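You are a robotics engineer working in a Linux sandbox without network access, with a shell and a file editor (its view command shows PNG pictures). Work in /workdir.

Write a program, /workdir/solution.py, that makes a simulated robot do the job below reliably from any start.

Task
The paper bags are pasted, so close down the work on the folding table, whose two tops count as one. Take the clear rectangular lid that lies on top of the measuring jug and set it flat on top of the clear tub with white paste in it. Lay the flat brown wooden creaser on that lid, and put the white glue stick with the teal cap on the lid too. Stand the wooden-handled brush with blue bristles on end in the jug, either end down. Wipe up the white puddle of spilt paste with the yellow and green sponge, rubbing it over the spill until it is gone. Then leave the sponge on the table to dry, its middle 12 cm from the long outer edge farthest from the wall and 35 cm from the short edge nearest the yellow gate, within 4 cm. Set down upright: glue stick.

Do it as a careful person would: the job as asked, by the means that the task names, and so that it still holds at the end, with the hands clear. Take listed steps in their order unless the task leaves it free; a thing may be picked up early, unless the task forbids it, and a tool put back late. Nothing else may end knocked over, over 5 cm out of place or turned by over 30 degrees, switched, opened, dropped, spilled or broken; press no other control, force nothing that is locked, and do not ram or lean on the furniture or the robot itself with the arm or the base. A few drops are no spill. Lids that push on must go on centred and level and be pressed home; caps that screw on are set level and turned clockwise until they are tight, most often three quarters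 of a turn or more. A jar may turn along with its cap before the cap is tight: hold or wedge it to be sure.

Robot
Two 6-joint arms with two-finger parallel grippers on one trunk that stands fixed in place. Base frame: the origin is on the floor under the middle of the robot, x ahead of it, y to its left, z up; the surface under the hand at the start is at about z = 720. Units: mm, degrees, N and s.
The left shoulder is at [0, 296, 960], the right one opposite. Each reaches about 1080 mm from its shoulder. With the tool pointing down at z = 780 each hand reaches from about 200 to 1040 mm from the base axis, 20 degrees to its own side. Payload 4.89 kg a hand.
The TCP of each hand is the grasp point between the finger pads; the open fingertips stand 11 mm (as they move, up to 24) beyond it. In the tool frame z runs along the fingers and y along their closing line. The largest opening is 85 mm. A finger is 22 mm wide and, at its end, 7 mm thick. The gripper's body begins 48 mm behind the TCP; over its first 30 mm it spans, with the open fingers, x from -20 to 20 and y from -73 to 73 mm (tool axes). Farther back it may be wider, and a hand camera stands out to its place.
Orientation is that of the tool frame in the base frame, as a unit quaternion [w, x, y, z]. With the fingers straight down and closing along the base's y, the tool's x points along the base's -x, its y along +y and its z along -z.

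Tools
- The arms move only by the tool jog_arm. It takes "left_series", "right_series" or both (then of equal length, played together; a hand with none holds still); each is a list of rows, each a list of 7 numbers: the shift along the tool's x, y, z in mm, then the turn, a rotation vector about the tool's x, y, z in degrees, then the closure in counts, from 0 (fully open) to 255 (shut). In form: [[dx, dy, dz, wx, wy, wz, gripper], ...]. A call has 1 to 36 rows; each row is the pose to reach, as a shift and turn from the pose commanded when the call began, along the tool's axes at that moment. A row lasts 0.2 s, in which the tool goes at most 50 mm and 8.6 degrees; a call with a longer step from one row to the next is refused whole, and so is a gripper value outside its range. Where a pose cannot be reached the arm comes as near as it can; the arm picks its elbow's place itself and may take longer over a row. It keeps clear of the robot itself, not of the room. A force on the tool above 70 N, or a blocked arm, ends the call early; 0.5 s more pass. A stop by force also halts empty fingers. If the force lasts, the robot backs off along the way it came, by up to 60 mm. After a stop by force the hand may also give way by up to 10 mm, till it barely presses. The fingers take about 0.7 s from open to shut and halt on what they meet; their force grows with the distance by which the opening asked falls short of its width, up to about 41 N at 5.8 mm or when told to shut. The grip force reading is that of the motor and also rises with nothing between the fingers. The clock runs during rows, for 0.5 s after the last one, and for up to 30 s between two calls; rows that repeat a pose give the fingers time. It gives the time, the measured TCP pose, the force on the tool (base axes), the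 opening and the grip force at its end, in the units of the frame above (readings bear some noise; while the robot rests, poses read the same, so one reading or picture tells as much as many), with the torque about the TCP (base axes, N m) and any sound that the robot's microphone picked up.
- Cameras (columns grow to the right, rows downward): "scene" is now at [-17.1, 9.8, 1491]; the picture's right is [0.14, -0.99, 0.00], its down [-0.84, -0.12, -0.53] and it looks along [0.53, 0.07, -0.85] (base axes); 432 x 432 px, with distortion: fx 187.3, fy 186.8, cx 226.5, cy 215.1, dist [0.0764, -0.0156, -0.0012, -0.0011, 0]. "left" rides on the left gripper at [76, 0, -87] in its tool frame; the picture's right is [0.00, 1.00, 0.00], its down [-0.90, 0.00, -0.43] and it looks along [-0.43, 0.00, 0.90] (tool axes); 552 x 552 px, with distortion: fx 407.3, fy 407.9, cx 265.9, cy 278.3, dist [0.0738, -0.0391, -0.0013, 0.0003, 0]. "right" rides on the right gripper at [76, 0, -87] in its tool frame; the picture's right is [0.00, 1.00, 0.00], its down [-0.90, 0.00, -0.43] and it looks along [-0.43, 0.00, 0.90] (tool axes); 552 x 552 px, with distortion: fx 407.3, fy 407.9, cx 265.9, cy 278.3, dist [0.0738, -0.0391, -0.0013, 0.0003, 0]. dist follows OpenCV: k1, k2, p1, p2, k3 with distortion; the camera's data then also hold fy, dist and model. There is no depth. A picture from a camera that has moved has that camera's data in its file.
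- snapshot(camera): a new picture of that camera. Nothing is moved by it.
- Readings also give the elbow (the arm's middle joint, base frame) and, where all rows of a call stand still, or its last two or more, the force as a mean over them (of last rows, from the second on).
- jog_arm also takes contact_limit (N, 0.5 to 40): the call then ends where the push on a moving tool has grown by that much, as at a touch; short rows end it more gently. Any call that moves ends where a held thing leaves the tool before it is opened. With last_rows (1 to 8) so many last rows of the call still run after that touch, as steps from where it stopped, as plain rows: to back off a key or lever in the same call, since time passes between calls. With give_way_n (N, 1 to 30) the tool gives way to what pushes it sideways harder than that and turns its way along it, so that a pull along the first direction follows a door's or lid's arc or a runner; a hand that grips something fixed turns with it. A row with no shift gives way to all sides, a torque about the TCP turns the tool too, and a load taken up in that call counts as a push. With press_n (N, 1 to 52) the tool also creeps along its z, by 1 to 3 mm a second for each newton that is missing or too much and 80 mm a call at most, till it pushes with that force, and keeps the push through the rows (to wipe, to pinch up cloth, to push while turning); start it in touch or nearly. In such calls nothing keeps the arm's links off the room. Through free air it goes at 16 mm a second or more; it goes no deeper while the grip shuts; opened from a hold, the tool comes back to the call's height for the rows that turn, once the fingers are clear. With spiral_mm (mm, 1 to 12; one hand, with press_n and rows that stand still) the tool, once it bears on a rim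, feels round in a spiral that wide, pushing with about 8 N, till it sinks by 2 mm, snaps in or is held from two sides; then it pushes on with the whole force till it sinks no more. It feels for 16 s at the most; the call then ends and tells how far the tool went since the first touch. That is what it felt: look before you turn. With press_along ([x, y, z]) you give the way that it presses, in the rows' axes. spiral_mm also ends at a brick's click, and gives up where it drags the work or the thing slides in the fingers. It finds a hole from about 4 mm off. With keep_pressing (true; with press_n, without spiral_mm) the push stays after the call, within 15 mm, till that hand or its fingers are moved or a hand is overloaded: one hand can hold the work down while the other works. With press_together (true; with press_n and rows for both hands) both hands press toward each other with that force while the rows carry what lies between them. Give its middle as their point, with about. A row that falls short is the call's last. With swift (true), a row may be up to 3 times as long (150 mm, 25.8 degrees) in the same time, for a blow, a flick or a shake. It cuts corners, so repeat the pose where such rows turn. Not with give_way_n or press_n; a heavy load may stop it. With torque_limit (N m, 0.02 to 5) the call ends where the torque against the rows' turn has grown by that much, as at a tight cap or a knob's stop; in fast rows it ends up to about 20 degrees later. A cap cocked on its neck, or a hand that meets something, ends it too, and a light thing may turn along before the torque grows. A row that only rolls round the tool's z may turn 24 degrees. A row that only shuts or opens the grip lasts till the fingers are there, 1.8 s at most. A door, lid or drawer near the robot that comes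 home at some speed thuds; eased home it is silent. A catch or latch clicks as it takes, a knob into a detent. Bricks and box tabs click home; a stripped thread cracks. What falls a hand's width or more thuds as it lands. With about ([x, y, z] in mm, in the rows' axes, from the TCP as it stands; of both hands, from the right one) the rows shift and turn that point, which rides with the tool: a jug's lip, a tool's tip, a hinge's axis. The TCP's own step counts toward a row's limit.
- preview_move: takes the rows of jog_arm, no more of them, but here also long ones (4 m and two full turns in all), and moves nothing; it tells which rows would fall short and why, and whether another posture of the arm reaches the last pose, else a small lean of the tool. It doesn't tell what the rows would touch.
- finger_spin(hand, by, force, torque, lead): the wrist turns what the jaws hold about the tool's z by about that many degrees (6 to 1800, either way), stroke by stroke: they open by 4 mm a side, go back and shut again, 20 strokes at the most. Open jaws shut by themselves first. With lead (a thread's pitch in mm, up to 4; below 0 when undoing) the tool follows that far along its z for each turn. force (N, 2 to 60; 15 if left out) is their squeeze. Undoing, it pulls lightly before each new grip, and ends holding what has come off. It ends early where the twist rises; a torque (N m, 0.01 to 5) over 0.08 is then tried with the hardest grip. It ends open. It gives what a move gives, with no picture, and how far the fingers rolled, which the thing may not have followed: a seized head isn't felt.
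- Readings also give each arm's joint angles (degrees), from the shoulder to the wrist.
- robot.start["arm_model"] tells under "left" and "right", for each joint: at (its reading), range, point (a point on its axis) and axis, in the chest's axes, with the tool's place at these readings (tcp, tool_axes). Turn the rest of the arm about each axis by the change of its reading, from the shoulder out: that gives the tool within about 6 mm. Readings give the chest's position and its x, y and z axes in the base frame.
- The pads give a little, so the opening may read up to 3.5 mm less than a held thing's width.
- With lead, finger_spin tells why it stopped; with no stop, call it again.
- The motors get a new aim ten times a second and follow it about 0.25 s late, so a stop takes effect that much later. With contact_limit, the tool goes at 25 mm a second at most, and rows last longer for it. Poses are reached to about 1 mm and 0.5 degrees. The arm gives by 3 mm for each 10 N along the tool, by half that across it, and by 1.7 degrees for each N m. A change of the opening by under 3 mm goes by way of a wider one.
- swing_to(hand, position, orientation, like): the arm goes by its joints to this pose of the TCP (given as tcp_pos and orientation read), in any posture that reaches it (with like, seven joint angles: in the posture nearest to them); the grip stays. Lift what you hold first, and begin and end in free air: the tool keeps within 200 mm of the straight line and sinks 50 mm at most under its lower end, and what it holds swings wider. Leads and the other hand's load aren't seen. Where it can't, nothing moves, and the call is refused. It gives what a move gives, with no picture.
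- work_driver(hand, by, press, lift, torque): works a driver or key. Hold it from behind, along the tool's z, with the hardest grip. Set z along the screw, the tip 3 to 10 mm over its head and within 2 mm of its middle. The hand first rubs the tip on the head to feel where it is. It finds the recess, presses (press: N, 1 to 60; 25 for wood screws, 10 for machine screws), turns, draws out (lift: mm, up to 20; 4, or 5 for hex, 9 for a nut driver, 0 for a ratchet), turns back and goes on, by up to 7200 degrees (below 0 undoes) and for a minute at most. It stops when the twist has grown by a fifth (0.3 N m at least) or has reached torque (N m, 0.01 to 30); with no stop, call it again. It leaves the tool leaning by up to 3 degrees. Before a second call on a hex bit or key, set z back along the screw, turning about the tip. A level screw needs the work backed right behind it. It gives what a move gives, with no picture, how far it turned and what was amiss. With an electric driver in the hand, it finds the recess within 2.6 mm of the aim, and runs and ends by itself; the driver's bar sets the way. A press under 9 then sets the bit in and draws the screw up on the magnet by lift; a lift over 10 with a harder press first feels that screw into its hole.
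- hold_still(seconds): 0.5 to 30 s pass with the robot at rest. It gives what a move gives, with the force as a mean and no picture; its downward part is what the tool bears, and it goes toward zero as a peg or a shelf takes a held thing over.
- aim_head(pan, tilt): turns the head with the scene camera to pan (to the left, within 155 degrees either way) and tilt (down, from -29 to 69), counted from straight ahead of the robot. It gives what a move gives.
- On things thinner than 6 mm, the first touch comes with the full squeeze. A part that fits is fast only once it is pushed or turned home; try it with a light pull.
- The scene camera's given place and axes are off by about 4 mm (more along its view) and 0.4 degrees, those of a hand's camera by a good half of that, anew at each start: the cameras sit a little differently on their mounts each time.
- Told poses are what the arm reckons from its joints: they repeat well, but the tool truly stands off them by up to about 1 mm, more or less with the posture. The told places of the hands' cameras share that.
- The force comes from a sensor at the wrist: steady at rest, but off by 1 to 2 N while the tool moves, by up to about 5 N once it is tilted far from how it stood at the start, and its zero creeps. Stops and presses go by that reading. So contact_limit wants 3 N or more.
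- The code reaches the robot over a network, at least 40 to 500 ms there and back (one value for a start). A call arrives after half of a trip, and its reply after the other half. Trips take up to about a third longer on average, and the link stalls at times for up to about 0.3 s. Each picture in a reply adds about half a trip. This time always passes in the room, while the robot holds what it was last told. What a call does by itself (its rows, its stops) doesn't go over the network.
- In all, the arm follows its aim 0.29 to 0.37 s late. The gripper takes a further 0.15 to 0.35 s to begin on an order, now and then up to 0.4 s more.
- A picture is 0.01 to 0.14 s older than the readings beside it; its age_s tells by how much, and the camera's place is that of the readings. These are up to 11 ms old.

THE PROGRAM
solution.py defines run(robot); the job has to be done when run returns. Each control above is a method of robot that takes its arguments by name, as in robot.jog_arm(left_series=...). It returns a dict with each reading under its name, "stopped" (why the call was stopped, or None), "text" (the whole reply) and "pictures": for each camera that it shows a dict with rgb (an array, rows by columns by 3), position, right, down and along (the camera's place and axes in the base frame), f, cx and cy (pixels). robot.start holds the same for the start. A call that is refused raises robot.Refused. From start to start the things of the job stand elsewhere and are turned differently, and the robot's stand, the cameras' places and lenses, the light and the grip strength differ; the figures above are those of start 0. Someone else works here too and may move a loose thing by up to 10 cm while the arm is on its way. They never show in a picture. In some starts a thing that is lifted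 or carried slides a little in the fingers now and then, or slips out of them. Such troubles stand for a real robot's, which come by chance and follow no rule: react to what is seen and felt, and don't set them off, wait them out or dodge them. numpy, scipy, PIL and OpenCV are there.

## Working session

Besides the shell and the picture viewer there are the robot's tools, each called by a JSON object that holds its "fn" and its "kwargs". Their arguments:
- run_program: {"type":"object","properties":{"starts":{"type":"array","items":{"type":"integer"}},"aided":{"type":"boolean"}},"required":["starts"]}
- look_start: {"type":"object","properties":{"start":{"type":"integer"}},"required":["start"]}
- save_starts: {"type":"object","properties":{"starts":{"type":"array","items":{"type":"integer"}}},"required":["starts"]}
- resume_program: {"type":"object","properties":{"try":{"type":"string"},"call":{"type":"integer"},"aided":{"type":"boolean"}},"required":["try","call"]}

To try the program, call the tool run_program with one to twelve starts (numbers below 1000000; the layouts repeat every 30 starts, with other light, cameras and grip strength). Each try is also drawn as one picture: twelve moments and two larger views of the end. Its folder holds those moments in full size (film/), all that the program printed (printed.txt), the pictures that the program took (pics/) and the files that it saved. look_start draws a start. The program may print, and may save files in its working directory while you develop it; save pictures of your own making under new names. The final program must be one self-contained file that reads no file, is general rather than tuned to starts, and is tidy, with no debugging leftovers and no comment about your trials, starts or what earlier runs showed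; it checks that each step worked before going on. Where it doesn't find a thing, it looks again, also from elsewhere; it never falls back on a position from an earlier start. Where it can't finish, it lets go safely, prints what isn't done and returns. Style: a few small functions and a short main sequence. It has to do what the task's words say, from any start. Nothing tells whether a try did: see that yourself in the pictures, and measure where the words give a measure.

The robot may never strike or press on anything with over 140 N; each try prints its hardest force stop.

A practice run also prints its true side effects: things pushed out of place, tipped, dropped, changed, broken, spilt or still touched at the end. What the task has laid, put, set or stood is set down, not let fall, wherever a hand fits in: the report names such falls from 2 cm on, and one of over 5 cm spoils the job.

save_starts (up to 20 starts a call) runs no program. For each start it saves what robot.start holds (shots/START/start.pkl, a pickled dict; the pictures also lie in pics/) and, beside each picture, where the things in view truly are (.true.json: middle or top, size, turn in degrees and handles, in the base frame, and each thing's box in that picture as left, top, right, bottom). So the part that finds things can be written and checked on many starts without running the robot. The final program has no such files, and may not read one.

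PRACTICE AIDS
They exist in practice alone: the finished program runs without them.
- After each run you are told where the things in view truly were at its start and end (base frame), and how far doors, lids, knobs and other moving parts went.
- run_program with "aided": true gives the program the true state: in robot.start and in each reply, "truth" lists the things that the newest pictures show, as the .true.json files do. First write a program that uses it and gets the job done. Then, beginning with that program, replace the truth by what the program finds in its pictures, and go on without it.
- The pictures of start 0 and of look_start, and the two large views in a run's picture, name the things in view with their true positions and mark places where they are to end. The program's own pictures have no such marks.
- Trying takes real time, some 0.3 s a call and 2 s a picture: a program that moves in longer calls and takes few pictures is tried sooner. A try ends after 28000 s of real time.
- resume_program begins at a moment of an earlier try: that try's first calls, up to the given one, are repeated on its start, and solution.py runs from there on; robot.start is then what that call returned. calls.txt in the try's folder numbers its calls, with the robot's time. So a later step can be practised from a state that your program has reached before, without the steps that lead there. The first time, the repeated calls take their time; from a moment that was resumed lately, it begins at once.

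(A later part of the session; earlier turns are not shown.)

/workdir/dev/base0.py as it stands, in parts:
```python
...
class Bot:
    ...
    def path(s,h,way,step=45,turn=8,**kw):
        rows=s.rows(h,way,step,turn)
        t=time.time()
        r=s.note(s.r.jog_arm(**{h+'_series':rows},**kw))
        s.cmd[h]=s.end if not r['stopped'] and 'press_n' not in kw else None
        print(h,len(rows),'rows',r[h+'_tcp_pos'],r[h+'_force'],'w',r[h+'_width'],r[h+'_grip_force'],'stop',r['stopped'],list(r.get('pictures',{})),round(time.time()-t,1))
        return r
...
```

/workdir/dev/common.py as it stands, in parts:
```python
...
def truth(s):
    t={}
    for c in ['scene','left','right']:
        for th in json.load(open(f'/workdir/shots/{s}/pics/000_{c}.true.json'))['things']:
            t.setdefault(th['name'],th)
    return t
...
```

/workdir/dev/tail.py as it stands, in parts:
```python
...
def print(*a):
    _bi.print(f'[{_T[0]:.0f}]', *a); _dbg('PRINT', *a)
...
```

```bash
cd /workdir && ls runs | tail -30; cat dev/t8.py; cat dev/common.py; ls runs/017_start2; cat runs/017_start2/debug.txt | head -150
```

```text
014_start26
014_start27
014_start28
014_start29
014_start8
015_start0
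016_start30
016_start33
016_start35
016_start37
016_start38
016_start40
016_start45
016_start48
016_start51
016_start56
016_start57
016_start59
017_start1
017_start11
017_start12
017_start13
017_start14
017_start16
017_start17
017_start19
017_start2
017_start4
017_start6
017_start9
from t7 import *
import sys,time
b0=Handler(Rb(start(0))); views=[ev(e) for e in log('008_start0')[:5]]
b0.spot('table',views[1:2]); b0.spot('tub',views[3:4])
for v in views: b0.spot_white(v)
tb0=np.array(truth(0)['folding table']['top'])
def bench(s,rng=None):
    t=truth(s); b=Handler(Rb(start(s))); tb=np.array(t['folding table']['top'])
    b.seen['table']=Sighting(1,FORMS['table'][0],pose_at(flat(tb)-302-450j,720))
    b.paper=b0.paper+tb-tb0; b.spill=b0.spill+flat(tb-tb0); b.stains=[b.spill+(lambda g:g[(g.real/38)**2+(g.imag/48)**2<1])(grid(0,60))]
    for n,m in N.items():
        c=flat(np.array(t[m]['centre'])); y=t[m].get('yaw',0)
        if n=='creaser': c+=(3.3+1.4j)*unit(y); y+=35.5
        if n=='brush': y+=180
        if n=='sponge':
            k=flat(np.array(t[m]['corners'])); y=np.angle(max(k[1]-k[0],k[2]-k[1],key=abs),deg=True)
        b.seen[n]=Sighting(1,FORMS[n][0],pose_at(c,865 if n=='lid' else 720,y))
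    b.seen['jug']=Sighting(1,FORMS['jug'][0],pose_at(flat(b.seen['lid'].pose),720))
    return b
def sim(b,names=('lid','creaser','glue stick','brush','sponge'),verbose=True):
    out=[]
    for n in names:
        try: p=b.plan_grip(n,b.arms if n!='sponge' else b.arms[:1])
        except Stuck as e: out.append(f'{n} STUCK'); continue
        ld=p.load; f=ld.form; cl=b.obstacles(n); r=b.plan_release(p.arm,ld,cl)
        g=b.gaps(cl,p.pose,f.opening); g2=b.gaps(cl,r.pose,f.opening); b.arm=p.arm
        x=''
        if n=='sponge': x=f' strokes {len(b.strokes.__func__(b,type("A",(),dict(load=ld,slack=p.arm.slack,azimuth=p.arm.azimuth)),b.stains[0]))}'
        out.append(f"{n[:3]} {p.arm.side[0]} c{p.cost:.0f} y{p.pose[3]:.0f}>{r.pose[3]:.0f} p{p.pose[4]:.0f} w{f.width:.0f} g{min(99,g[:-1].min()):.0f}/{min(99,g[-1]):.0f}>{min(99,g2[:-1].min()):.0f} s{min(99,p.arm.slack(p.pose)):.0f}>{min(99,p.arm.slack(r.pose)):.0f}"+x)
        b.seen[n]=Sighting(1,f,held(r.pose,ld.grip))
        if n=='glue stick': out[-1]+=f" d{abs(flat(b.seen[n].pose-b.seen['creaser'].pose)):.0f}"
        if n=='brush': b.seen[n]=Sighting(1,Form(circle(70,10),210),pose_at(flat(b.seen['jug'].pose),720))
    return out
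if __name__=='__main__':
  for s in range(30):
    t0=time.time(); print(s,' | '.join(o.ljust(44) for o in sim(bench(s))),f'{time.time()-t0:.1f}s')
import pickle, json, numpy as np, cv2, glob, os
def start(s): return pickle.load(open(f'/workdir/shots/{s}/start.pkl','rb'))
def truth(s):
    t={}
    for c in ['scene','left','right']:
        for th in json.load(open(f'/workdir/shots/{s}/pics/000_{c}.true.json'))['things']:
            t.setdefault(th['name'],th)
    return t
def load(png):
    d=json.load(open(png[:-4]+'.json'))
    for k in ('position','right','down','along','dist'): d[k]=np.array(d[k],float)
    d['rgb']=cv2.imread(png)[:,:,::-1].copy(); return d
def project(pic,P):
    d=np.asarray(P,float)-pic['position']; z=np.maximum(d@pic['along'],1e-3)
    x=d@pic['right']/z; y=d@pic['down']/z; r2=np.minimum(x*x+y*y,2.5)
    k1,k2,p1,p2,k3=pic['dist']; g=1+r2*(k1+r2*(k2+r2*k3))
    return np.stack([pic['f']*(x*g+2*p1*x*y+p2*(r2+2*x*x))+pic['cx'],pic['fy']*(y*g+p1*(r2+2*y*y)+2*p2*x*y)+pic['cy']],-1)
def ortho(pic,z,x0,x1,y0,y1,res=1.):
    X,Y=np.meshgrid(np.arange(x1,x0,-res),np.arange(y1,y0,-res),indexing='ij')
    uv=project(pic,np.stack([X,Y,np.full_like(X,z)],-1)).astype(np.float32)
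    return cv2.remap(pic['rgb'],uv[...,0],uv[...,1],cv2.INTER_LINEAR)
def log(run): return pickle.load(open(f'/workdir/runs/{run}/log.pkl','rb'))
calls.txt
debug.txt
film
film.png
log.pkl
pics
printed.txt
solution.py
[0] PRINT fault glue stick 2
[3]     #1 l 12 rows  -> [419.6, 460.1, 1079.6, 0.0, 0.0] F [0.8, -1.2, -0.3] w 85.1 0.0  
[5]     #2 r 6 rows  -> [524.8, -324.1, 1178.2, -4.8, -12.9] F [-0.6, 0.9, -0.6] w 85.1 0.1  
[5]   PIC 0 #3 take_stock/survey/look
[7]     #4 r 7 rows  -> [674.1, -323.5, 1177.5, -3.4, -13.2] F [-0.1, 0.3, -0.7] w 85.1 0.0  
[7]   PIC 1 #5 take_stock/survey/look
[10]     #6 r 10 rows  -> [665.8, -47.5, 1184.1, 20.5, -7.1] F [-0.4, -0.1, -0.7] w 85.1 0.0  
[10]   PIC 2 #7 take_stock/survey/look
[12]     #8 r 7 rows  -> [518.0, -25.2, 1177.6, 28.1, -12.7] F [0.3, 0.3, -0.7] w 85.1 0.2  
[12]   PIC 3 #9 take_stock/survey/look
[16]     #10 r 14 rows  -> [419.4, -459.6, 1080.5, 0.0, -0.3] F [-0.5, 0.2, 0.1] w 85.1 0.0  
[19]     #11 l 9 rows  -> [534.6, 244.9, 1177.9, -4.9, -13.0] F [-0.6, -0.2, -0.2] w 85.1 0.0  
[19]   PIC 4 #12 take_stock/survey/look
[21]     #13 l 7 rows  -> [705.4, 281.0, 1184.9, -0.7, -7.0] F [-0.3, -0.3, 0.0] w 85.1 0.1  
[21]   PIC 5 #14 take_stock/survey/look
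[21] spot table form0 score 1.59 [563.0, -301.4, 720.0, -0.1, 0.0]
[21] spot tub form0 score 2.13 [751.6, 7.5, 720.0, 87.7, 0.0]
[21] spot lid form0 score 1.88 [661.2, -300.7, 865.0, 8.4, 0.0]
[21] spot creaser form0 score 4.84 [712.0, 167.0, 720.0, 164.0, 0.0]
[21] spot glue stick form0 score 6.17 [839.2, 247.9, 720.0, 0.0, 0.0]
[21] spot brush form0 score 2.56 [460.1, -40.6, 720.0, 86.0, 0.0]
[21] spot sponge form0 score 4.34 [586.4, 61.7, 720.0, 32.0, 0.0]
[40]     #15 l 11 rows  -> [420.0, 458.8, 1080.1, 0.3, 0.1] F [0.5, -0.4, -0.4] w 85.1 0.1  
[43]     #16 r 11 rows  -> [716.2, -301.9, 1061.7, -1.4, -12.9] F [-0.6, 0.7, -1.1] w 85.1 0.0  
[43]   PIC 6 #17 find/close_up/look
[43] spot lid form0 score 1.97 [661.4, -300.6, 865.0, 8.5, 0.0]
[43] plan_grip lid right cost 995 [671.0, -364.9, 892.6, 8.5, 0.0] gaps [inf  9. inf inf inf inf  7.] w2
[49]     #18 r 16 rows  -> [660.3, -355.2, 1059.9, -91.6, -13.0] F [-1.0, 0.0, 0.3] w 85.1 0.1  
[49]   PIC 7 #19 find/close_up/look
[49] spot lid form0 score 1.94 [658.6, -300.9, 865.0, 8.4, 0.0]
[56]     #20 r 24 rows  -> [659.9, -255.6, 1060.3, 74.5, -12.8] F [0.2, 0.2, 0.0] w 85.1 0.0  
[57]     #21 r 4 rows  -> [659.7, -246.5, 1060.1, 88.5, -13.2] F [0.4, -0.1, -0.4] w 85.1 0.1  
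[57]   PIC 8 #22 find/close_up/look
[57] spot lid form0 score 1.94 [661.3, -297.5, 865.0, 8.5, 0.0]
[57] true_camera [-1.7, 1.3, 0.0]
[62]     #23 r 12 rows  -> [749.6, 7.1, 992.3, 22.0, -1.0] F [-0.5, -0.2, 0.2] w 85.1 0.0  
[62]   PIC 9 #24 find/close_up/look
[62] spot tub form0 score 2.15 [750.2, 9.0, 720.0, 87.8, 0.0]
[65]     #25 r 10 rows  -> [716.5, -298.9, 1060.7, -0.9, -12.9] F [-0.5, 0.6, -0.4] w 85.1 0.0  
[65]   PIC 10 #26 find/close_up/look
[65] spot lid form0 score 1.97 [659.8, -299.2, 865.0, 8.6, 0.0]
[65] plan_grip lid right cost 997 [669.5, -363.5, 892.6, 8.6, 0.0] gaps [inf  9. inf inf inf inf  7.] w2
[68]     #27 r 6 rows  -> [669.0, -362.6, 942.5, 8.5, 0.0] F [-0.3, -0.2, 0.1] w 26.0 0.0  
[68]   PIC 11 #28 put/pick/approach
[68] still_there lid True [(1.43, 1.2)]
[72]     #29 r 10 rows {'contact_limit': 4} -> [669.8, -363.7, 892.0, 8.5, 0.0] F [-0.5, 0.0, 0.5] w 26.0 0.2 stopped in row 8 (right hand): the force on the tool changed by as much as was asked; the commanded pose now l 
[72] feel_down -0.1
[73]     #30 r 2 rows  -> [669.8, -363.6, 892.1, 8.5, -0.0] F [-0.5, -0.1, 0.8] w 26.0 0.1  
[75]     #31 r 2 rows  -> [669.8, -363.6, 892.5, 8.5, -0.0] F [-0.3, 0.1, 1.5] w 2.4 28.7  
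[80]     #32 r 22 rows  -> [814.5, 6.3, 844.6, 87.6, -0.0] F [-0.2, 0.4, 0.3] w 2.4 28.7  
[80]   PIC 12 #33 put/lower/approach
[80] still_there tub True [(1.84, 1.2), (1.29, 6.7)]
[84]     #34 r 15 rows {'contact_limit': 4} -> [815.7, 6.3, 801.0, 88.2, 0.0] F [0.0, 0.2, 1.3] w 2.4 29.2 stopped in row 10 (right hand): the force on the tool changed by as much as was asked; the commanded pose now  
[84] feel_down 0.4
[86]     #35 r 2 rows  -> [815.6, 6.3, 801.0, 88.2, 0.0] F [-0.2, -0.3, 0.3] w 26.0 0.0  
[87]     #36 r 4 rows  -> [815.9, 6.4, 850.7, 88.2, 0.0] F [-0.4, 0.3, -0.4] w 26.0 0.1  
[92]     #37 r 19 rows  -> [418.0, -457.9, 1081.8, -0.1, -0.1] F [0.0, -0.3, -0.2] w 85.1 0.1  
[96]     #38 l 17 rows  -> [774.0, -1.5, 984.7, -21.0, -7.0] F [-0.5, 0.1, -0.1] w 85.1 0.1  
[96]   PIC 13 #39 find/close_up/look
[96] spot tub form0 score 2.00 [748.0, 5.3, 720.0, 87.6, 0.0]
[96] spot lid form0 score 1.64 [747.3, 4.7, 773.0, 88.2, 0.0]
[96]   PIC 14 #40 find/close_up/look
[96] spot tub form0 score 2.01 [748.1, 5.2, 720.0, 87.7, 0.0]
[96] spot lid form0 score 1.63 [747.3, 4.6, 773.0, 88.3, 0.0]
[96] spot creaser NONE
[100]     #41 l 7 rows  -> [766.7, 157.5, 978.4, -10.4, -13.2] F [-0.1, 0.1, -0.5] w 85.1 0.0  
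[100]   PIC 15 #42 find/close_up/look
[100] spot creaser form0 score 2.64 [708.7, 166.2, 720.0, 164.0, 0.0]
[100] plan_grip creaser left cost 2771 [722.5, 163.3, 739.4, -16.0, 10.0] gaps [  0.  -4.  inf  53. 143.  39. 140.] w67
[103]     #43 l 11 rows  -> [723.3, 163.5, 788.5, -16.0, 9.9] F [0.2, -0.2, 0.2] w 85.1 0.0  
[103]   PIC 16 #44 put/pick/approach
[103] still_there creaser True [(3.32, 1.6)]
[106]     #45 l 11 rows {'contact_limit': 4} -> [723.5, 163.3, 748.9, -16.0, 10.1] F [0.3, -0.4, -0.6] w 85.1 0.1 stopped in row 2 (left hand): the force on the tool changed by as much as was asked; the commanded pose now li 
[106] feel_down 15.9
[107]     #46 l 2 rows  -> [723.3, 163.3, 749.0, -16.0, 10.1] F [0.2, -0.5, -0.8] w 85.1 0.2  
[109]     #47 l 3 rows  -> [714.3, 165.3, 798.3, -15.9, 10.3] F [-0.1, -0.4, -0.3] w 85.1 0.1  
[109] PRINT Trying again: the fingers missed the creaser
[112]     #48 l 11 rows  -> [773.2, -4.1, 984.7, -21.8, -7.1] F [-0.3, 0.5, -0.5] w 85.1 0.0  
[112]   PIC 17 #49 find/close_up/look
[112] spot tub form0 score 2.02 [748.9, -4.8, 720.0, 87.9, 0.0]
[112] spot lid form0 score 1.60 [797.6, 45.2, 773.0, 125.6, 0.0]
[112] PRINT Not done: creaser on the lid (the lid is not on the tub)
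[116]     #50 l 17 rows  -> [417.6, 458.6, 1077.9, 0.1, 0.1] F [0.2, -0.3, -0.6] w 85.1 0.1  
[120]     #51 r 17 rows  -> [773.7, 5.4, 985.1, 21.6, -6.9] F [0.1, 0.3, -0.2] w 85.1 0.0  
[120]   PIC 18 #52 find/close_up/look
[120] spot tub form0 score 2.04 [750.8, -1.5, 720.0, 88.1, 0.0]
[120] spot lid form0 score 1.56 [798.7, 48.0, 773.0, 125.8, 0.0]
[120] PRINT Not done: glue stick on the lid (the lid is not on the tub)
[124]     #53 r 11 rows  -> [714.4, -300.0, 1053.0, -1.4, -12.9] F [-0.5, 0.3, -0.6] w 85.1 0.0  
[124]   PIC 19 #54 find/close_up/look
[124] spot jug form0 score 2.42 [660.2, -298.6, 720.0, -1.5, 0.0]
[128]     #55 r 12 rows  -> [506.6, -14.6, 978.6, 29.3, -13.1] F [0.4, 0.2, -0.7] w 85.1 0.0  
[128]   PIC 20 #56 find/close_up/look
[128] spot brush form0 score 2.96 [458.2, -40.4, 720.0, 86.0, 0.0]
[128] plan_grip brush right cost 1063 [464.3, 47.4, 747.3, 86.0, -30.0] gaps [154. 164.  inf 123.  inf  16.  inf] w17
[132]     #57 r 14 rows  -> [464.1, 46.6, 796.6, 86.4, -30.1] F [1.2, 0.5, -0.7] w 44.0 0.0  
[132]   PIC 21 #58 stand_brush/pick/approach
[132] still_there brush True [(3.72, 1.0)]
[136]     #59 r 10 rows {'contact_limit': 4} -> [464.3, 47.6, 744.6, 85.8, -30.1] F [1.2, 0.6, -0.1] w 44.0 0.2 stopped in row 10 (right hand): the force on the tool changed by as much as was asked; the commanded pose now  
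[136] feel_down -0.4
[137]     #60 r 2 rows  -> [464.3, 47.5, 747.0, 85.8, -30.1] F [1.0, 0.3, -1.0] w 44.0 0.0  
[139]     #61 r 2 rows  -> [464.3, 47.6, 747.0, 85.8, -30.1] F [0.7, 0.7, -1.0] w 17.6 34.9  
[145]     #62 r 27 rows  -> [752.5, -301.5, 923.6, -1.6, -29.5] F [-1.0, 0.6, -1.8] w 17.6 35.2  
[145]   PIC 22 #63 stand_brush/lower/approach
[145] still_there jug True [(2.51, 0.7)]
[150]     #64 r 18 rows  -> [639.2, -298.0, 1080.6, -1.3, 59.7] F [-0.4, -1.5, 0.0] w 17.6 34.5  
[158]     #65 r 18 rows {'contact_limit': 4} -> [638.5, -298.8, 915.8, -1.8, 60.2] F [-0.5, -1.9, 1.7] w 17.6 34.5 stopped in row 11 (right hand): the force on the tool changed by as much as was asked; the commanded pose now  
[158] feel_down 0.8
[160]     #66 r 8 rows  -> [698.9, -300.4, 915.0, -1.9, 41.8] F [-0.3, -1.4, 3.8] w 17.6 35.0  
[162]     #67 r 2 rows  -> [698.9, -300.6, 913.9, -1.9, 41.8] F [-0.3, -1.1, 0.8] w 44.9 0.0  
[163]     #68 r 3 rows  -> [666.2, -299.3, 950.4, -1.9, 41.8] F [-0.5, -0.8, 0.7] w 44.9 0.1  
[166]     #69 r 11 rows  -> [714.3, -299.9, 1053.4, -1.1, -13.0] F [-0.5, 0.3, -0.2] w 84.7 0.0  
[166]   PIC 23 #70 find/close_up/look
[166] spot jug form0 score 1.66 [660.6, -298.2, 720.0, 0.5, 0.0]
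[166] spot brush NONE
[169]     #71 r 11 rows  -> [419.6, -460.3, 1080.5, -0.1, 0.1] F [-0.2, 0.3, 0.2] w 84.7 0.1  
[172]     #72 l 11 rows  -> [632.2, 195.9, 977.5, -8.7, -13.0] F [-0.3, 0.1, 0.1] w 85.1 0.1  
[172]   PIC 24 #73 g/find_stains/look
[172] find_stains [(5528, (578+205j))]
[174]     #74 l 7 rows  -> [636.1, 41.6, 978.6, -22.1, -12.8] F [-0.6, 0.1, -0.3] w 85.1 0.0  
[174]   PIC 25 #75 find/close_up/look
[174] spot sponge form0 score 3.74 [585.0, 60.6, 720.0, 30.0, 0.0]
[174] plan_grip sponge left cost 73 [585.0, 60.6, 754.2, 30.0, 0.0] gaps [ 38.  61.  inf  97.  inf  inf 176.] w48
[178]     #76 l 14 rows  -> [585.2, 61.2, 804.5, 29.9, 0.0] F [0.0, 0.0, 0.1] w 85.1 0.0  
[178]   PIC 26 #77 wipe_up/pick/approach
[178] still_there sponge True [(2.34, 1.8)]
[182]     #78 l 7 rows {'contact_limit': 4} -> [585.0, 61.1, 754.6, 29.9, 0.0] F [0.0, -1.0, 0.1] w 85.1 0.0  
[182] feel_down None
[184]     #79 l 2 rows  -> [585.0, 60.7, 755.6, 29.9, 0.0] F [0.2, 0.2, 3.1] w 49.9 5.3  
[188]     #80 l 13 rows  -> [577.8, 205.5, 774.4, -29.1, 0.1] F [0.4, -0.1, -0.2] w 49.5 3.5  
[190]     #81 l 15 rows {'contact_limit': 4} -> [578.2, 204.3, 756.8, -29.1, 0.1] F [0.4, -0.2, 2.2] w 49.5 5.5 stopped in row 8 (left hand): the force on the tool changed by as much as was asked; the commanded pose now li 
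[190] feel_down 1.2
[198]     #82 l 36 rows {'press_n': 5} -> [602.6, 198.9, 752.4, -29.1, -0.4] F [-1.5, -2.6, 4.8] w 49.9 5.1  
[206]     #83 l 36 rows {'press_n': 5} -> [577.2, 236.8, 752.5, -29.1, 0.4] F [3.0, -0.2, 4.9] w 49.9 5.7  
[212]     #84 l 25 rows {'press_n': 5} -> [577.9, 203.2, 752.2, -29.2, -0.5] F [-2.9, 1.2, 5.1] w 49.9 5.4  
[216]     #85 l 17 rows  -> [558.9, -101.8, 799.0, -30.1, 0.2] F [0.1, 0.2, 0.1] w 49.5 4.1  
[219]     #86 l 15 rows {'contact_limit': 4} -> [558.9, -101.5, 756.2, -30.1, 0.2] F [0.3, -0.2, 2.8] w 49.5 5.0 stopped in row 8 (left hand): the force on the tool changed by as much as was asked; the commanded pose now li 
[219] feel_down 2.0
[221]     #87 l 2 rows  -> [558.7, -101.1, 755.7, -30.1, -0.1] F [-0.2, -0.2, -0.2] w 85.1 0.1  
[222]     #88 l 3 rows  -> [558.4, -101.0, 805.5, -30.0, 0.2] F [-0.5, 0.0, -0.7] w 85.1 0.1  
[225]     #89 l 13 rows  -> [632.0, 196.2, 978.6, -8.7, -13.4] F [-0.7, -0.2, 0.2] w 85.1 0.0  
[225]   PIC 27 #90 g/find_stains/look
[225] find_stains [(44, (586+195j))]
[228]     #91 l 11 rows  -> [603.5, -132.9, 978.4, -35.3, -13.0] F [-0.8, 0.5, -0.8] w 85.1 0.0  
[228]   PIC 28 #92 find/close_up/look
[228] spot sponge form0 score 3.33 [558.9, -106.1, 720.0, 150.0, 0.0]
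[228] plan_grip sponge left cost 107 [558.9, -106.1, 754.2, -30.0, 0.0] gaps [ 56. 109.  76. 200.  inf 127.  43.] w48
[231]     #93 l 8 rows  -> [559.5, -106.6, 804.2, -30.1, 0.1] F [0.4, -0.2, -0.2] w 85.1 0.1  
[231]   PIC 29 #94 wipe_up/pick/approach
[231] still_there sponge True [(2.22, 1.8)]
```

```bash
cd /workdir/dev && python show.py 017_start2 2 552 15 16 17 13 2>&1 | tail -3; cat show.py; python t8.py 2>&1 | cut -c1-260
```

```text
from common import *
import sys
run,cols,size=sys.argv[1],int(sys.argv[2]),int(sys.argv[3]); sel=sys.argv[4:]
L=log(run); ims=[]
for i,e in enumerate(L):
    if sel and not any((s==str(i)) or (not s.isdigit() and s in e['tag']) for s in sel): continue
    im=cv2.resize(e['pic']['rgb'][:,:,::-1],(size,size),interpolation=cv2.INTER_AREA if size<552 else cv2.INTER_CUBIC).copy()
    cv2.putText(im,f"{i} {e['tag']} {e['side'][0]}",(4,16),0,0.5,(0,255,255),1); ims.append(im)
while len(ims)%cols: ims.append(np.zeros_like(ims[0]))
cv2.imwrite('/workdir/dev/a.png',np.vstack([np.hstack(ims[i:i+cols]) for i in range(0,len(ims),cols)]))
0 lid r c993 y-113>7 p0 w2 g10/7>11 s99>99     | cre l c1340 y66>-23 p0 w67 g23/99>4 s99>99   | glu l c1240 y-32>-23 p0 w25 g99/29>54 s99>99 d85 | bru r c1305 y-148>-15 p-45 w35 g66/60>3 s23>99 | spo l c107 y-101>-60 p0 w48 g82/99>75 s99>99 strokes 96 3.4s
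1 lid r c1097 y85>83 p0 w2 g8/6>11 s99>77      | cre l c1427 y-52>-7 p0 w67 g68/5>6 s99>99    | glu l c1350 y91>-22 p15 w25 g73/8>44 s97>99 d85 | bru r c970 y38>0 p-30 w17 g30/93>22 s99>28   | spo l c65 y-45>-30 p0 w48 g71/99>90 s99>99 strokes 96 3.1s
2 lid r c987 y8>88 p0 w2 g9/7>11 s99>50        | cre l c2890 y-16>-32 p20 w67 g-4/99>12 s99>99 | glu l c1263 y0>-17 p0 w25 g82/52>54 s99>99 d85 | bru r c1073 y86>0 p-30 w17 g17/99>22 s33>99  | spo l c102 y30>-30 p0 w48 g34/99>52 s99>99 strokes 96 3.0s
3 lid r c970 y-59>-2 p0 w2 g10/7>11 s99>39     | cre l c1397 y92>-32 p10 w67 g99/99>6 s99>62  | glu l c1315 y-20>-17 p30 w25 g29/99>43 s99>55 d85 | bru r c1176 y194>0 p-30 w17 g99/99>22 s6>99  | spo l c111 y55>-30 p0 w48 g99/99>99 s99>99 strokes 96 1.4s
4 lid r c1041 y79>74 p0 w2 g9/7>11 s99>96      | cre l c1371 y38>-16 p10 w67 g99/17>8 s99>99  | glu l c1360 y88>89 p15 w25 g99/14>46 s99>99 d85 | bru r c998 y-98>0 p-30 w17 g97/60>22 s58>99  | spo l c162 y-70>-30 p0 w48 g18/99>75 s99>99 strokes 96 2.5s
5 lid r c996 y-63>-12 p0 w2 g9/7>11 s99>99     | cre l c1477 y-82>-42 p0 w67 g99/2>6 s99>99   | glu l c1230 y-27>33 p0 w25 g28/42>54 s99>99 d85 | bru r c1233 y-94>-15 p-45 w17 g20/0>23 s99>99 | spo l c110 y-63>0 p0 w48 g34/90>52 s99>99 strokes 96 3.3s
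6 lid r c990 y-30>-79 p0 w2 g9/7>11 s99>99     | cre r c1450 y-52>11 p-20 w67 g21/99>9 s93>99 | glu l c1280 y44>-34 p0 w25 g99/30>54 s99>99 d85 | bru r c1014 y-133>-15 p-30 w17 g90/99>22 s60>99 | spo l c117 y-89>-0 p0 w48 g99/99>52 s99>99 strokes 96 3.0s
7 lid r c1062 y-79>-64 p0 w2 g9/7>11 s99>90    | cre l c1347 y-23>-4 p0 w67 g20/37>3 s99>99   | glu l c1204 y3>-4 p0 w25 g41/37>54 s99>98 d85 | bru r c999 y107>15 p-30 w17 g43/43>22 s67>99 | spo l c570 y-45>-0 p0 w48 g9/64>44 s99>99 strokes 96 4.3s
8 lid r c1061 y103>-36 p0 w2 g9/7>11 s99>65    | cre l c1316 y32>-6 p0 w67 g39/35>3 s99>99    | glu l c1255 y33>24 p0 w25 g78/22>54 s99>93 d85 | bru r c1000 y129>15 p-30 w17 g47/55>22 s99>99 | spo l c81 y-55>-30 p0 w48 g67/82>47 s99>99 strokes 96 2.7s
9 lid r c1005 y102>46 p0 w2 g9/7>11 s99>99     | cre l c1336 y-88>-44 p0 w67 g99/36>6 s99>99  | glu l c1321 y-86>-29 p0 w25 g99/12>54 s99>99 d85 | bru r c993 y-102>0 p-30 w17 g71/48>22 s73>91 | spo l c199 y3>-30 p0 w48 g52/41>44 s50>50 strokes 96 3.3s
10 lid r c991 y105>57 p0 w2 g10/7>11 s99>99     | cre l c1353 y18>-3 p10 w67 g84/24>4 s99>99   | glu l c1286 y90>-3 p0 w25 g88/10>54 s99>99 d85 | bru r c1004 y119>0 p-30 w17 g85/66>22 s58>57 | spo l c135 y-82>-60 p0 w48 g71/99>98 s99>50 strokes 96 3.6s
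11 lid r c1052 y58>91 p0 w2 g8/6>11 s99>99      | cre l c1339 y-96>-29 p0 w67 g26/33>10 s99>99 | glu l c1245 y-5>-29 p0 w25 g28/50>54 s99>99 d85 | bru r c1064 y-137>-15 p-30 w17 g18/65>22 s28>87 | spo l c132 y-77>-60 p0 w48 g99/99>98 s99>50 strokes 96 3.7s
12 lid r c1001 y88>122 p0 w2 g10/7>11 s99>99    | cre l c1317 y18>2 p0 w67 g56/96>3 s99>99     | glu l c1181 y-8>-28 p0 w25 g41/30>54 s99>62 d85 | bru r c997 y-104>-0 p-30 w17 g74/53>22 s99>99 | spo l c79 y35>-30 p0 w48 g99/99>89 s99>99 strokes 96 3.6s
13 lid r c1027 y90>90 p0 w2 g9/7>11 s99>99      | cre l c1334 y26>-0 p0 w67 g99/17>6 s99>99    | glu l c1322 y6>-90 p0 w25 g99/6>54 s36>81 d85 | bru r c1126 y-126>0 p-30 w17 g77/41>12 s21>99 | spo l c91 y-4>-30 p0 w48 g45/99>66 s99>99 strokes 96 2.7s
14 lid r c1013 y91>48 p0 w2 g9/7>11 s99>99      | cre l c1334 y-21>-12 p0 w67 g99/57>3 s99>74  | glu l c1523 y87>-27 p15 w25 g99/1>48 s98>99 d85 | bru r c1036 y-132>-15 p-30 w17 g99/77>22 s19>99 | spo l c131 y-20>-30 p0 w48 g99/99>23 s99>50 strokes 96 2.6s
15 lid r c1048 y112>104 p0 w2 g9/7>11 s99>99    | cre l c1328 y-64>-16 p0 w67 g65/35>10 s99>99 | glu l c1246 y-39>-16 p0 w25 g27/93>54 s99>99 d85 | bru r c1275 y-111>0 p-45 w35 g79/65>1 s52>99 | spo l c105 y-82>-30 p0 w48 g31/99>53 s99>99 strokes 96 3.2s
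16 lid r c950 y-4>22 p0 w2 g10/7>11 s99>61      | cre l c1323 y-42>-38 p0 w67 g99/52>3 s99>99  | glu l c1252 y2>-38 p0 w25 g71/43>54 s98>64 d85 | bru r c1000 y-88>-15 p-30 w17 g41/73>22 s99>99 | spo l c103 y-84>-30 p0 w48 g43/99>83 s99>99 strokes 96 2.4s
17 lid r c999 y15>77 p0 w2 g9/7>11 s99>51       | cre l c1457 y-44>-13 p0 w67 g17/9>6 s93>99   | glu l c1294 y35>-13 p15 w25 g99/19>44 s47>99 d85 | bru r c995 y85>45 p-30 w17 g29/95>22 s99>40  | spo l c117 y-53>-60 p0 w48 g86/99>88 s99>50 strokes 96 3.1s
18 lid r c997 y20>101 p0 w2 g9/7>11 s99>99      | cre l c1311 y-23>-19 p0 w67 g37/70>9 s99>99  | glu l c1244 y62>-34 p0 w25 g99/23>54 s99>99 d85 | bru r c1010 y-87>-45 p-30 w17 g22/57>21 s68>70 | spo l c121 y-57>-60 p0 w48 g36/99>47 s99>99 strokes 96 3.1s
19 lid r c1050 y81>90 p0 w2 g9/6>11 s99>99      | cre l c1325 y42>0 p0 w67 g99/78>6 s99>99     | glu l c1282 y4>-45 p15 w25 g99/17>48 s66>99 d85 | bru r c1000 y103>-0 p-30 w17 g96/99>22 s63>99 | spo l c196 y-91>-60 p0 w48 g39/60>40 s61>50 strokes 85 2.8s
20 lid r c1015 y-62>61 p0 w2 g9/7>11 s99>99     | cre l c1324 y40>-29 p0 w67 g69/80>6 s99>99   | glu l c1220 y-36>-14 p0 w25 g99/21>54 s71>99 d85 | bru r c1143 y-73>-15 p-30 w17 g31/0>22 s99>99 | spo l c98 y3>-30 p0 w48 g59/99>25 s99>99 strokes 96 3.3s
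21 lid r c986 y76>83 p0 w2 g9/7>11 s99>99       | cre l c1348 y86>-7 p0 w67 g99/21>6 s99>99    | glu l c1292 y17>-7 p0 w25 g99/20>54 s99>99 d85 | bru r c1259 y70>0 p-45 w35 g51/29>1 s99>28   | spo l c99 y-78>-60 p0 w48 g99/99>68 s99>99 strokes 96 3.5s
22 lid r c982 y-92>11 p0 w2 g10/7>11 s99>99     | cre l c1307 y-3>-19 p0 w67 g28/69>4 s99>99   | glu l c1262 y68>-19 p0 w25 g93/23>54 s99>99 d85 | bru r c1013 y148>-15 p-30 w17 g32/76>22 s99>34 | spo l c104 y29>-30 p0 w48 g64/99>41 s99>99 strokes 96 3.4s
23 lid r c993 y-57>-16 p0 w2 g9/6>11 s99>99     | cre l c1557 y112>14 p-10 w67 g99/4>4 s25>71  | glu l c1299 y12>-16 p0 w25 g99/31>54 s99>33 d85 | bru r c993 y88>-0 p-30 w17 g53/50>22 s99>99  | spo l c127 y6>-0 p0 w48 g39/99>51 s99>50 strokes 96 3.3s
24 lid r c1002 y94>76 p0 w2 g10/7>11 s99>46     | cre l c1334 y-66>-14 p0 w67 g99/27>6 s99>99  | glu l c1243 y13>16 p0 w25 g36/26>54 s49>99 d85 | bru r c1008 y-113>0 p-30 w17 g62/26>22 s70>99 | spo l c68 y-49>-30 p0 w48 g52/99>35 s99>99 strokes 96 3.4s
25 lid r c1010 y37>16 p0 w2 g9/7>11 s99>99      | cre l c1414 y114>-14 p0 w67 g23/9>3 s99>99   | glu l c1220 y22>16 p0 w25 g99/26>54 s99>99 d85 | bru r c1020 y173>0 p-30 w17 g32/50>22 s50>72 | spo l c93 y-26>-30 p0 w48 g24/93>99 s99>99 strokes 94 3.1s
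26 lid r c1006 y103>-23 p0 w2 g9/7>11 s99>99    | cre l c1307 y-6>-23 p0 w67 g54/50>8 s99>99   | glu l c1246 y-19>-8 p0 w25 g36/71>54 s99>94 d85 | bru r c1047 y64>-0 p-30 w17 g31/9>22 s99>86  | spo l c136 y-112>-60 p0 w48 g76/99>78 s99>50 strokes 96 2.9s
27 lid r c1026 y118>90 p0 w2 g9/7>11 s99>99     | cre l c1322 y-47>-30 p0 w67 g99/55>9 s99>99  | glu l c1223 y-25>15 p0 w25 g99/26>54 s99>99 d85 | bru r c1339 y2>0 p-30 w17 g14/-5>22 s99>61   | spo l c104 y-91>-60 p0 w48 g49/99>65 s99>99 strokes 96 3.4s
28 lid r c965 y-18>21 p0 w2 g9/8>11 s99>99      | cre l c1354 y40>-9 p0 w67 g99/14>6 s45>91    | glu l c1247 y-51>-54 p0 w25 g30/76>54 s99>99 d85 | bru r c978 y-16>-30 p-30 w17 g40/21>22 s99>60 | spo l c90 y-53>-30 p0 w48 g95/99>61 s99>99 strokes 96 3.7s
29 lid r c1014 y43>67 p0 w2 g10/6>11 s99>99     | cre l c1321 y41>-23 p0 w67 g74/99>6 s99>99   | glu l c1198 y-16>22 p0 w25 g87/39>54 s99>99 d85 | bru r c1265 y104>0 p-45 w35 g37/88>1 s99>99  | spo l c89 y-94>-90 p0 w48 g40/99>24 s99>99 strokes 96 3.6s
```

View /workdir/dev/a.png

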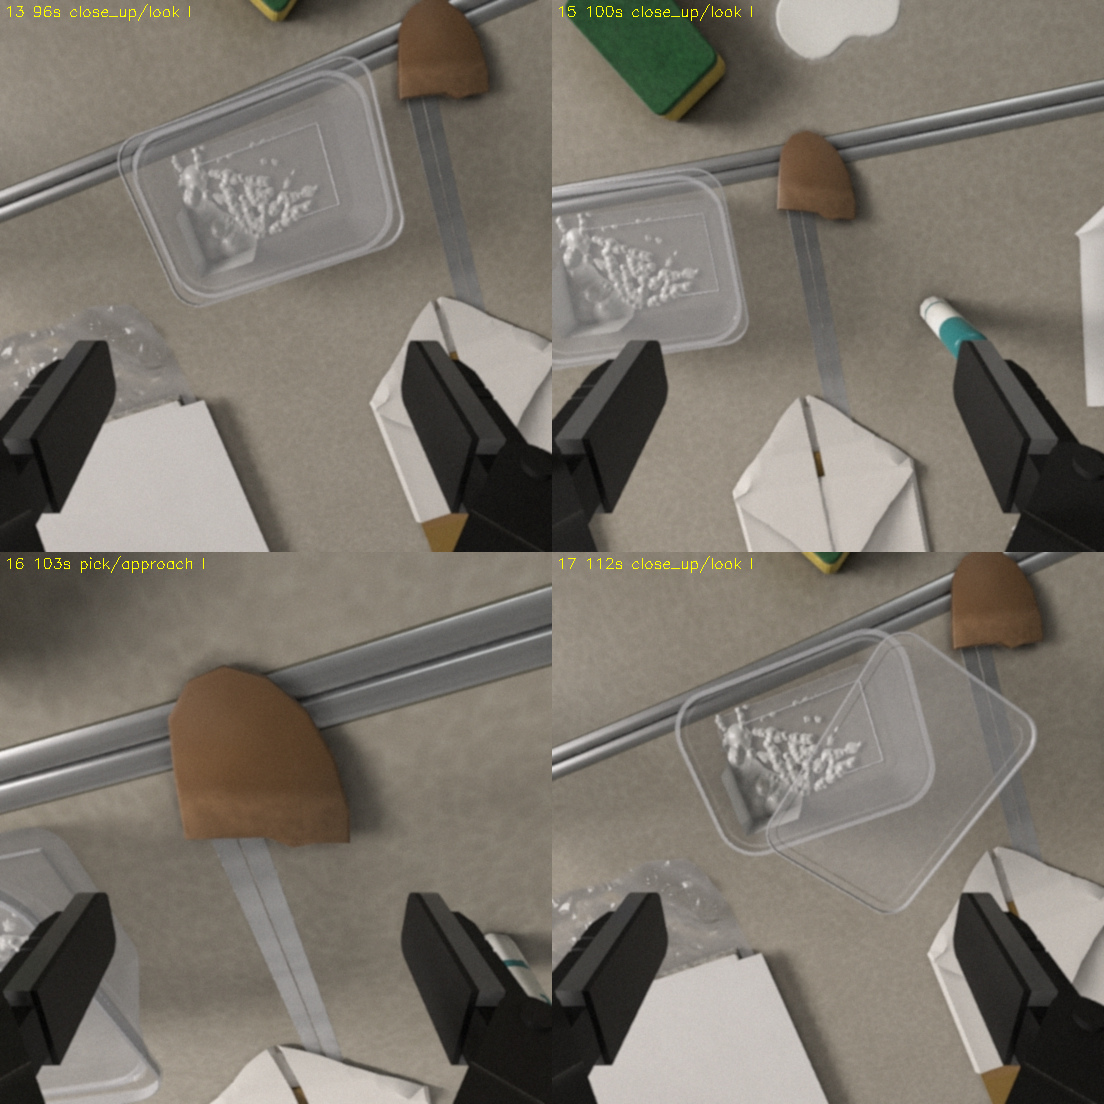

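```bash
cd /workdir && grep -H "Trying\|Not done" runs/01[3-6]_*/printed.txt | cut -c1-170; python - <<'E'
import sys; sys.path.insert(0,'dev')
from common import *
t=truth(2)
for k,v in t.items():
    if 'crea' in k or 'glue' in k or 'brush' in k: print(k,{a:b for a,b in v.items() if a not in('box',)})
E
grep -n "feel_down\|PRINT\|plan_grip\|still_there" runs/017_start16/debug.txt | cut -c1-160 | sed -n 1,70p
```

```text
runs/013_start10/printed.txt:[166] Not done: finding all the things (it did not work in several tries)
runs/013_start10/printed.txt:[170] Not done: lid on the tub (the lid was not found)
runs/013_start10/printed.txt:[170] Not done: creaser on the lid (the lid is not on the tub)
runs/013_start10/printed.txt:[170] Not done: glue stick on the lid (the lid is not on the tub)
runs/013_start10/printed.txt:[170] Not done: brush in the jug (the jug was not found)
runs/013_start14/printed.txt:[222] Trying again: the fingers missed the brush
runs/013_start18/printed.txt:[156] Not done: finding all the things (it did not work in several tries)
runs/013_start18/printed.txt:[293] Not done: brush in the jug (the brush was not found)
runs/013_start8/printed.txt:[174] Trying again: the fingers missed the brush
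runs/013_start8/printed.txt:[199] Trying again: the brush slipped out of the fingers
runs/013_start8/printed.txt:[231] Trying again: the arm did not get where it was sent
runs/013_start8/printed.txt:[232] Trying again: the arm did not get where it was sent
runs/013_start8/printed.txt:[234] Trying again: the arm did not get where it was sent
runs/013_start8/printed.txt:[235] Trying again: the arm did not get where it was sent
runs/013_start8/printed.txt:[236] Trying again: the arm did not get where it was sent
runs/013_start8/printed.txt:[237] Trying again: the arm did not get where it was sent
runs/013_start8/printed.txt:[238] Trying again: the arm did not get where it was sent
runs/013_start8/printed.txt:[238] Not done: brush in the jug (it did not work in several tries)
runs/013_start8/printed.txt:[239] Trying again: the arm did not get where it was sent
runs/013_start8/printed.txt:[241] Trying again: the arm did not get where it was sent
runs/013_start8/printed.txt:[242] Trying again: the arm did not get where it was sent
runs/013_start8/printed.txt:[243] Trying again: the arm did not get where it was sent
runs/013_start8/printed.txt:[244] Trying again: the arm did not get where it was sent
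runs/013_start8/printed.txt:[245] Trying again: the arm did not get where it was sent
runs/013_start8/printed.txt:[246] Trying again: the arm did not get where it was sent
runs/013_start8/printed.txt:[248] Trying again: the arm did not get where it was sent
runs/013_start8/printed.txt:[249] Trying again: the arm did not get where it was sent
runs/013_start8/printed.txt:[249] Not done: spill wiped and sponge laid out (it did not work in several tries)
runs/013_start8/printed.txt:[250] Trying again: the arm did not get where it was sent
runs/013_start8/printed.txt:[251] Trying again: the arm did not get where it was sent
runs/013_start8/printed.txt:[252] Trying again: the arm did not get where it was sent
runs/013_start8/printed.txt:[254] Trying again: the arm did not get where it was sent
runs/013_start8/printed.txt:[255] Trying again: the arm did not get where it was sent
runs/013_start8/printed.txt:[256] Trying again: the arm did not get where it was sent
runs/013_start8/printed.txt:[257] Trying again: the arm did not get where it was sent
runs/013_start8/printed.txt:[258] Trying again: the arm did not get where it was sent
runs/013_start8/printed.txt:[260] Trying again: the arm did not get where it was sent
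runs/013_start8/printed.txt:[260] Not done: creaser on the lid (it did not work in several tries)
runs/013_start8/printed.txt:[261] Trying again: the arm did not get where it was sent
runs/013_start8/printed.txt:[262] Trying again: the arm did not get where it was sent
runs/013_start8/printed.txt:[263] Trying again: the arm did not get where it was sent
runs/013_start8/printed.txt:[264] Trying again: the arm did not get where it was sent
runs/013_start8/printed.txt:[266] Trying again: the arm did not get where it was sent
runs/013_start8/printed.txt:[267] Trying again: the arm did not get where it was sent
runs/013_start8/printed.txt:[268] Trying again: the arm did not get where it was sent
runs/013_start8/printed.txt:[269] Trying again: the arm did not get where it was sent
runs/013_start8/printed.txt:[270] Trying again: the arm did not get where it was sent
runs/013_start8/printed.txt:[270] Not done: glue stick on the lid (it did not work in several tries)
runs/013_start8/printed.txt:[271] Trying again: the arm did not get where it was sent
runs/013_start8/printed.txt:[272] Trying again: the arm did not get where it was sent
runs/013_start8/printed.txt:[274] Trying again: the arm did not get where it was sent
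runs/013_start8/printed.txt:[275] Trying again: the arm did not get where it was sent
runs/013_start8/printed.txt:[276] Trying again: the arm did not get where it was sent
runs/013_start8/printed.txt:[277] Trying again: the arm did not get where it was sent
runs/013_start8/printed.txt:[278] Trying again: the arm did not get where it was sent
runs/013_start8/printed.txt:[280] Trying again: the arm did not get where it was sent
runs/013_start8/printed.txt:[281] Trying again: the arm did not get where it was sent
runs/013_start8/printed.txt:[281] Not done: hands clear (it did not work in several tries)
runs/014_start18/printed.txt:[203] Trying again: the brush did not come down where it should
runs/014_start18/printed.txt:[255] Trying again: the brush did not come down where it should
runs/014_start21/printed.txt:[174] Trying again: the arm did not get where it was sent
runs/014_start21/printed.txt:[186] Trying again: the arm did not get where it was sent
runs/014_start21/printed.txt:[198] Trying again: the arm did not get where it was sent
runs/014_start21/printed.txt:[211] Trying again: the arm did not get where it was sent
runs/014_start21/printed.txt:[224] Trying again: the arm did not get where it was sent
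runs/014_start21/printed.txt:[236] Trying again: the arm did not get where it was sent
runs/014_start21/printed.txt:[248] Trying again: the arm did not get where it was sent
runs/014_start21/printed.txt:[261] Trying again: the arm did not get where it was sent
runs/014_start21/printed.txt:[265] Not done: brush in the jug (it did not work in several tries)
runs/014_start26/printed.txt:[202] Trying again: the fingers missed the brush
runs/014_start26/printed.txt:[212] Not done: brush in the jug (no hand can take the brush to its place)
runs/014_start27/printed.txt:[94] Trying again: the fingers missed the lid
runs/014_start27/printed.txt:[124] Trying again: the fingers missed the lid
runs/014_start27/printed.txt:[152] Trying again: the fingers missed the lid
runs/014_start27/printed.txt:[186] Trying again: the creaser did not come down where it should
runs/014_start27/printed.txt:[233] Trying again: the creaser did not come down where it should
runs/014_start27/printed.txt:[279] Trying again: the creaser did not come down where it should
runs/014_start27/printed.txt:[326] Trying again: the creaser did not come down where it should
runs/014_start27/printed.txt:[372] Trying again: the creaser did not come down where it should
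runs/014_start27/printed.txt:[418] Trying again: the creaser did not come down where it should
runs/014_start27/printed.txt:[464] Trying again: the creaser did not come down where it should
runs/014_start27/printed.txt:[514] Trying again: the lid was not found
runs/014_start27/printed.txt:[534] Not done: creaser on the lid (it did not work in several tries)
runs/014_start27/printed.txt:[569] Trying again: the lid was not found
runs/014_start27/printed.txt:[620] Trying again: the lid was not found
runs/014_start27/printed.txt:[671] Trying again: the lid was not found
runs/014_start27/printed.txt:[723] Trying again: the lid was not found
runs/014_start27/printed.txt:[775] Trying again: the lid was not found
runs/014_start27/printed.txt:[827] Trying again: the lid was not found
runs/014_start27/printed.txt:[879] Trying again: the lid was not found
runs/014_start27/printed.txt:[930] Trying again: the lid was not found
runs/014_start27/printed.txt:[949] Not done: glue stick on the lid (it did not work in several tries)
runs/014_start27/printed.txt:[987] Trying again: the brush did not come down where it should
runs/014_start27/printed.txt:[1022] Trying again: the arm did not get where it was sent
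runs/016_start30/printed.txt:[196] Trying again: the fingers missed the brush
runs/016_start33/printed.txt:[240] Trying again: the fingers missed the brush
runs/016_start40/printed.txt:[92] Trying again: the lid slipped out of the fingers
runs/016_start56/printed.txt:[318] Not done: creaser on the lid (the lid is not on the tub)
runs/016_start56/printed.txt:[318] Not done: glue stick on the lid (the lid is not on the tub)
runs/016_start57/printed.txt:[185] Trying again: the fingers missed the brush
wooden creaser {'name': 'wooden creaser', 'centre': [714.0, 167.0, 724.0], 'size': [70.0, 85.0, 9.0], 'yaw': 129.0, 'tilt': 0, 'foot_top_z': [720.0, 729.0]}
glue stick {'name': 'glue stick', 'centre': [839.0, 253.0, 768.0], 'size': [25.0, 24.0, 97.0], 'yaw': -165.0, 'tilt': 0, 'foot_top_z': [720.0, 817.0]}
paste brush {'name': 'paste brush', 'centre': [458.0, -41.0, 726.0], 'size': [206.0, 36.0, 11.0], 'yaw': -94.0, 'tilt': 0, 'foot_top_z': [720.0, 731.0], 'handles': [[461.0, -3.0, 725.0]]}
1:[0] PRINT fault creaser 2
2:[0] PRINT fault glue stick 0.2
28:[44] plan_grip lid right cost 950 [687.6, -396.8, 892.6, -3.7, 0.0] gaps [inf 10. inf inf inf inf  7.] w2
43:[68] plan_grip lid right cost 950 [687.2, -397.3, 892.6, -3.7, 0.0] gaps [inf 10. inf inf inf inf  7.] w2
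46:[72] still_there lid True [(1.36, 1.0)]
48:[77] feel_down -0.4
53:[86] still_there tub True [(1.71, 1.7)]
55:[90] feel_down 0.1
70:[109] plan_grip creaser left cost 1293 [613.3, 397.3, 737.7, -42.0, 0.0] gaps [ inf  inf  inf 220.  inf  inf  54.] w67
73:[114] still_there creaser True [(6.01, 3.4)]
75:[119] feel_down -0.5
80:[128] still_there lid True [(1.66, 0.5), (1.43, 6.1)]
82:[133] feel_down 0.1
97:[144] plan_grip glue stick left cost 1178 [861.5, 258.3, 802.7, 0.0, 0.0] gaps [ 77.  70.  inf 116.  inf  inf  39.] w25
100:[148] still_there glue stick True [(5.12, 1.0)]
102:[153] feel_down None
109:[163] PRINT Trying again: the glue stick slipped out of the fingers
120:[172] plan_grip glue stick left cost 2116 [903.0, 154.6, 747.6, 118.0, -45.0] gaps [10.  3. inf 70. inf inf -1.] w25
123:[180] still_there glue stick True [(5.59, 4.6), (0.25, 37.9)]
125:[184] feel_down None
129:[193] still_there lid False [(0.82, 11.0)]
136:[201] PRINT Trying again: the lid was not found
139:[212] feel_down 0.1
150:[226] plan_grip glue stick left cost 2128 [902.4, 154.6, 747.6, 118.0, -45.0] gaps [10.  4. inf 69. inf inf -2.] w25
153:[232] still_there glue stick True [(6.03, 4.8), (1.63, 79.4)]
155:[237] feel_down None
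159:[245] still_there lid False [(1.6, 32.8), (0.67, 8.8)]
166:[254] PRINT Trying again: the lid was not found
169:[266] feel_down -0.1
180:[279] plan_grip glue stick left cost 2142 [901.6, 154.4, 747.6, 116.0, -45.0] gaps [ 9.  5. inf 66. inf inf -3.] w25
183:[286] still_there glue stick True [(5.58, 4.3), (0.25, 38.3)]
185:[291] feel_down None
190:[303] still_there lid True [(1.23, 2.3), (0.92, 9.5)]
193:[312] feel_down None
194:[312] PRINT Trying again: the glue stick did not come down where it should
198:[325] feel_down 0.1
209:[339] plan_grip glue stick left cost 2202 [899.3, 153.8, 747.6, 116.0, -45.0] gaps [ 7.  6. inf 64. inf inf -3.] w25
212:[345] still_there glue stick True [(5.95, 5.0), (0.26, 37.8)]
214:[350] feel_down None
219:[362] still_there lid False [(1.62, 8.1), (1.3, 6.2)]
226:[371] PRINT Trying again: the lid was not found
229:[382] feel_down 0.2
240:[395] plan_grip glue stick left cost 2433 [896.4, 152.1, 747.6, 116.0, -45.0] gaps [ 4.  2. inf 63. inf inf -0.] w25
243:[402] still_there glue stick True [(5.93, 4.8), (0.25, 38.0)]
245:[406] feel_down None
249:[415] still_there lid False [(1.25, 30.5), (0.96, 7.2)]
256:[423] PRINT Trying again: the lid was not found
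259:[435] feel_down 0.1
270:[449] PRINT Not done: glue stick on the lid (no hand can take the glue stick to its place)
278:[461] plan_grip brush right cost 970 [475.4, -97.1, 747.3, -88.0, -30.0] gaps [156. 149.  98. 183.  inf  41.  74.] w17
281:[468] still_there brush True [(4.04, 0.7)]
283:[473] feel_down -0.5
288:[483] still_there jug True [(2.66, 0.6)]
291:[496] feel_down 1.1
306:[516] plan_grip sponge left cost 73 [575.9, 20.3, 754.2, -84.0, 0.0] gaps [ 51.  44.  inf  75.  inf  inf 216.] w48
309:[520] still_there sponge True [(1.45, 5.0)]
311:[525] feel_down None
315:[533] feel_down 1.4
321:[564] feel_down 3.7
```

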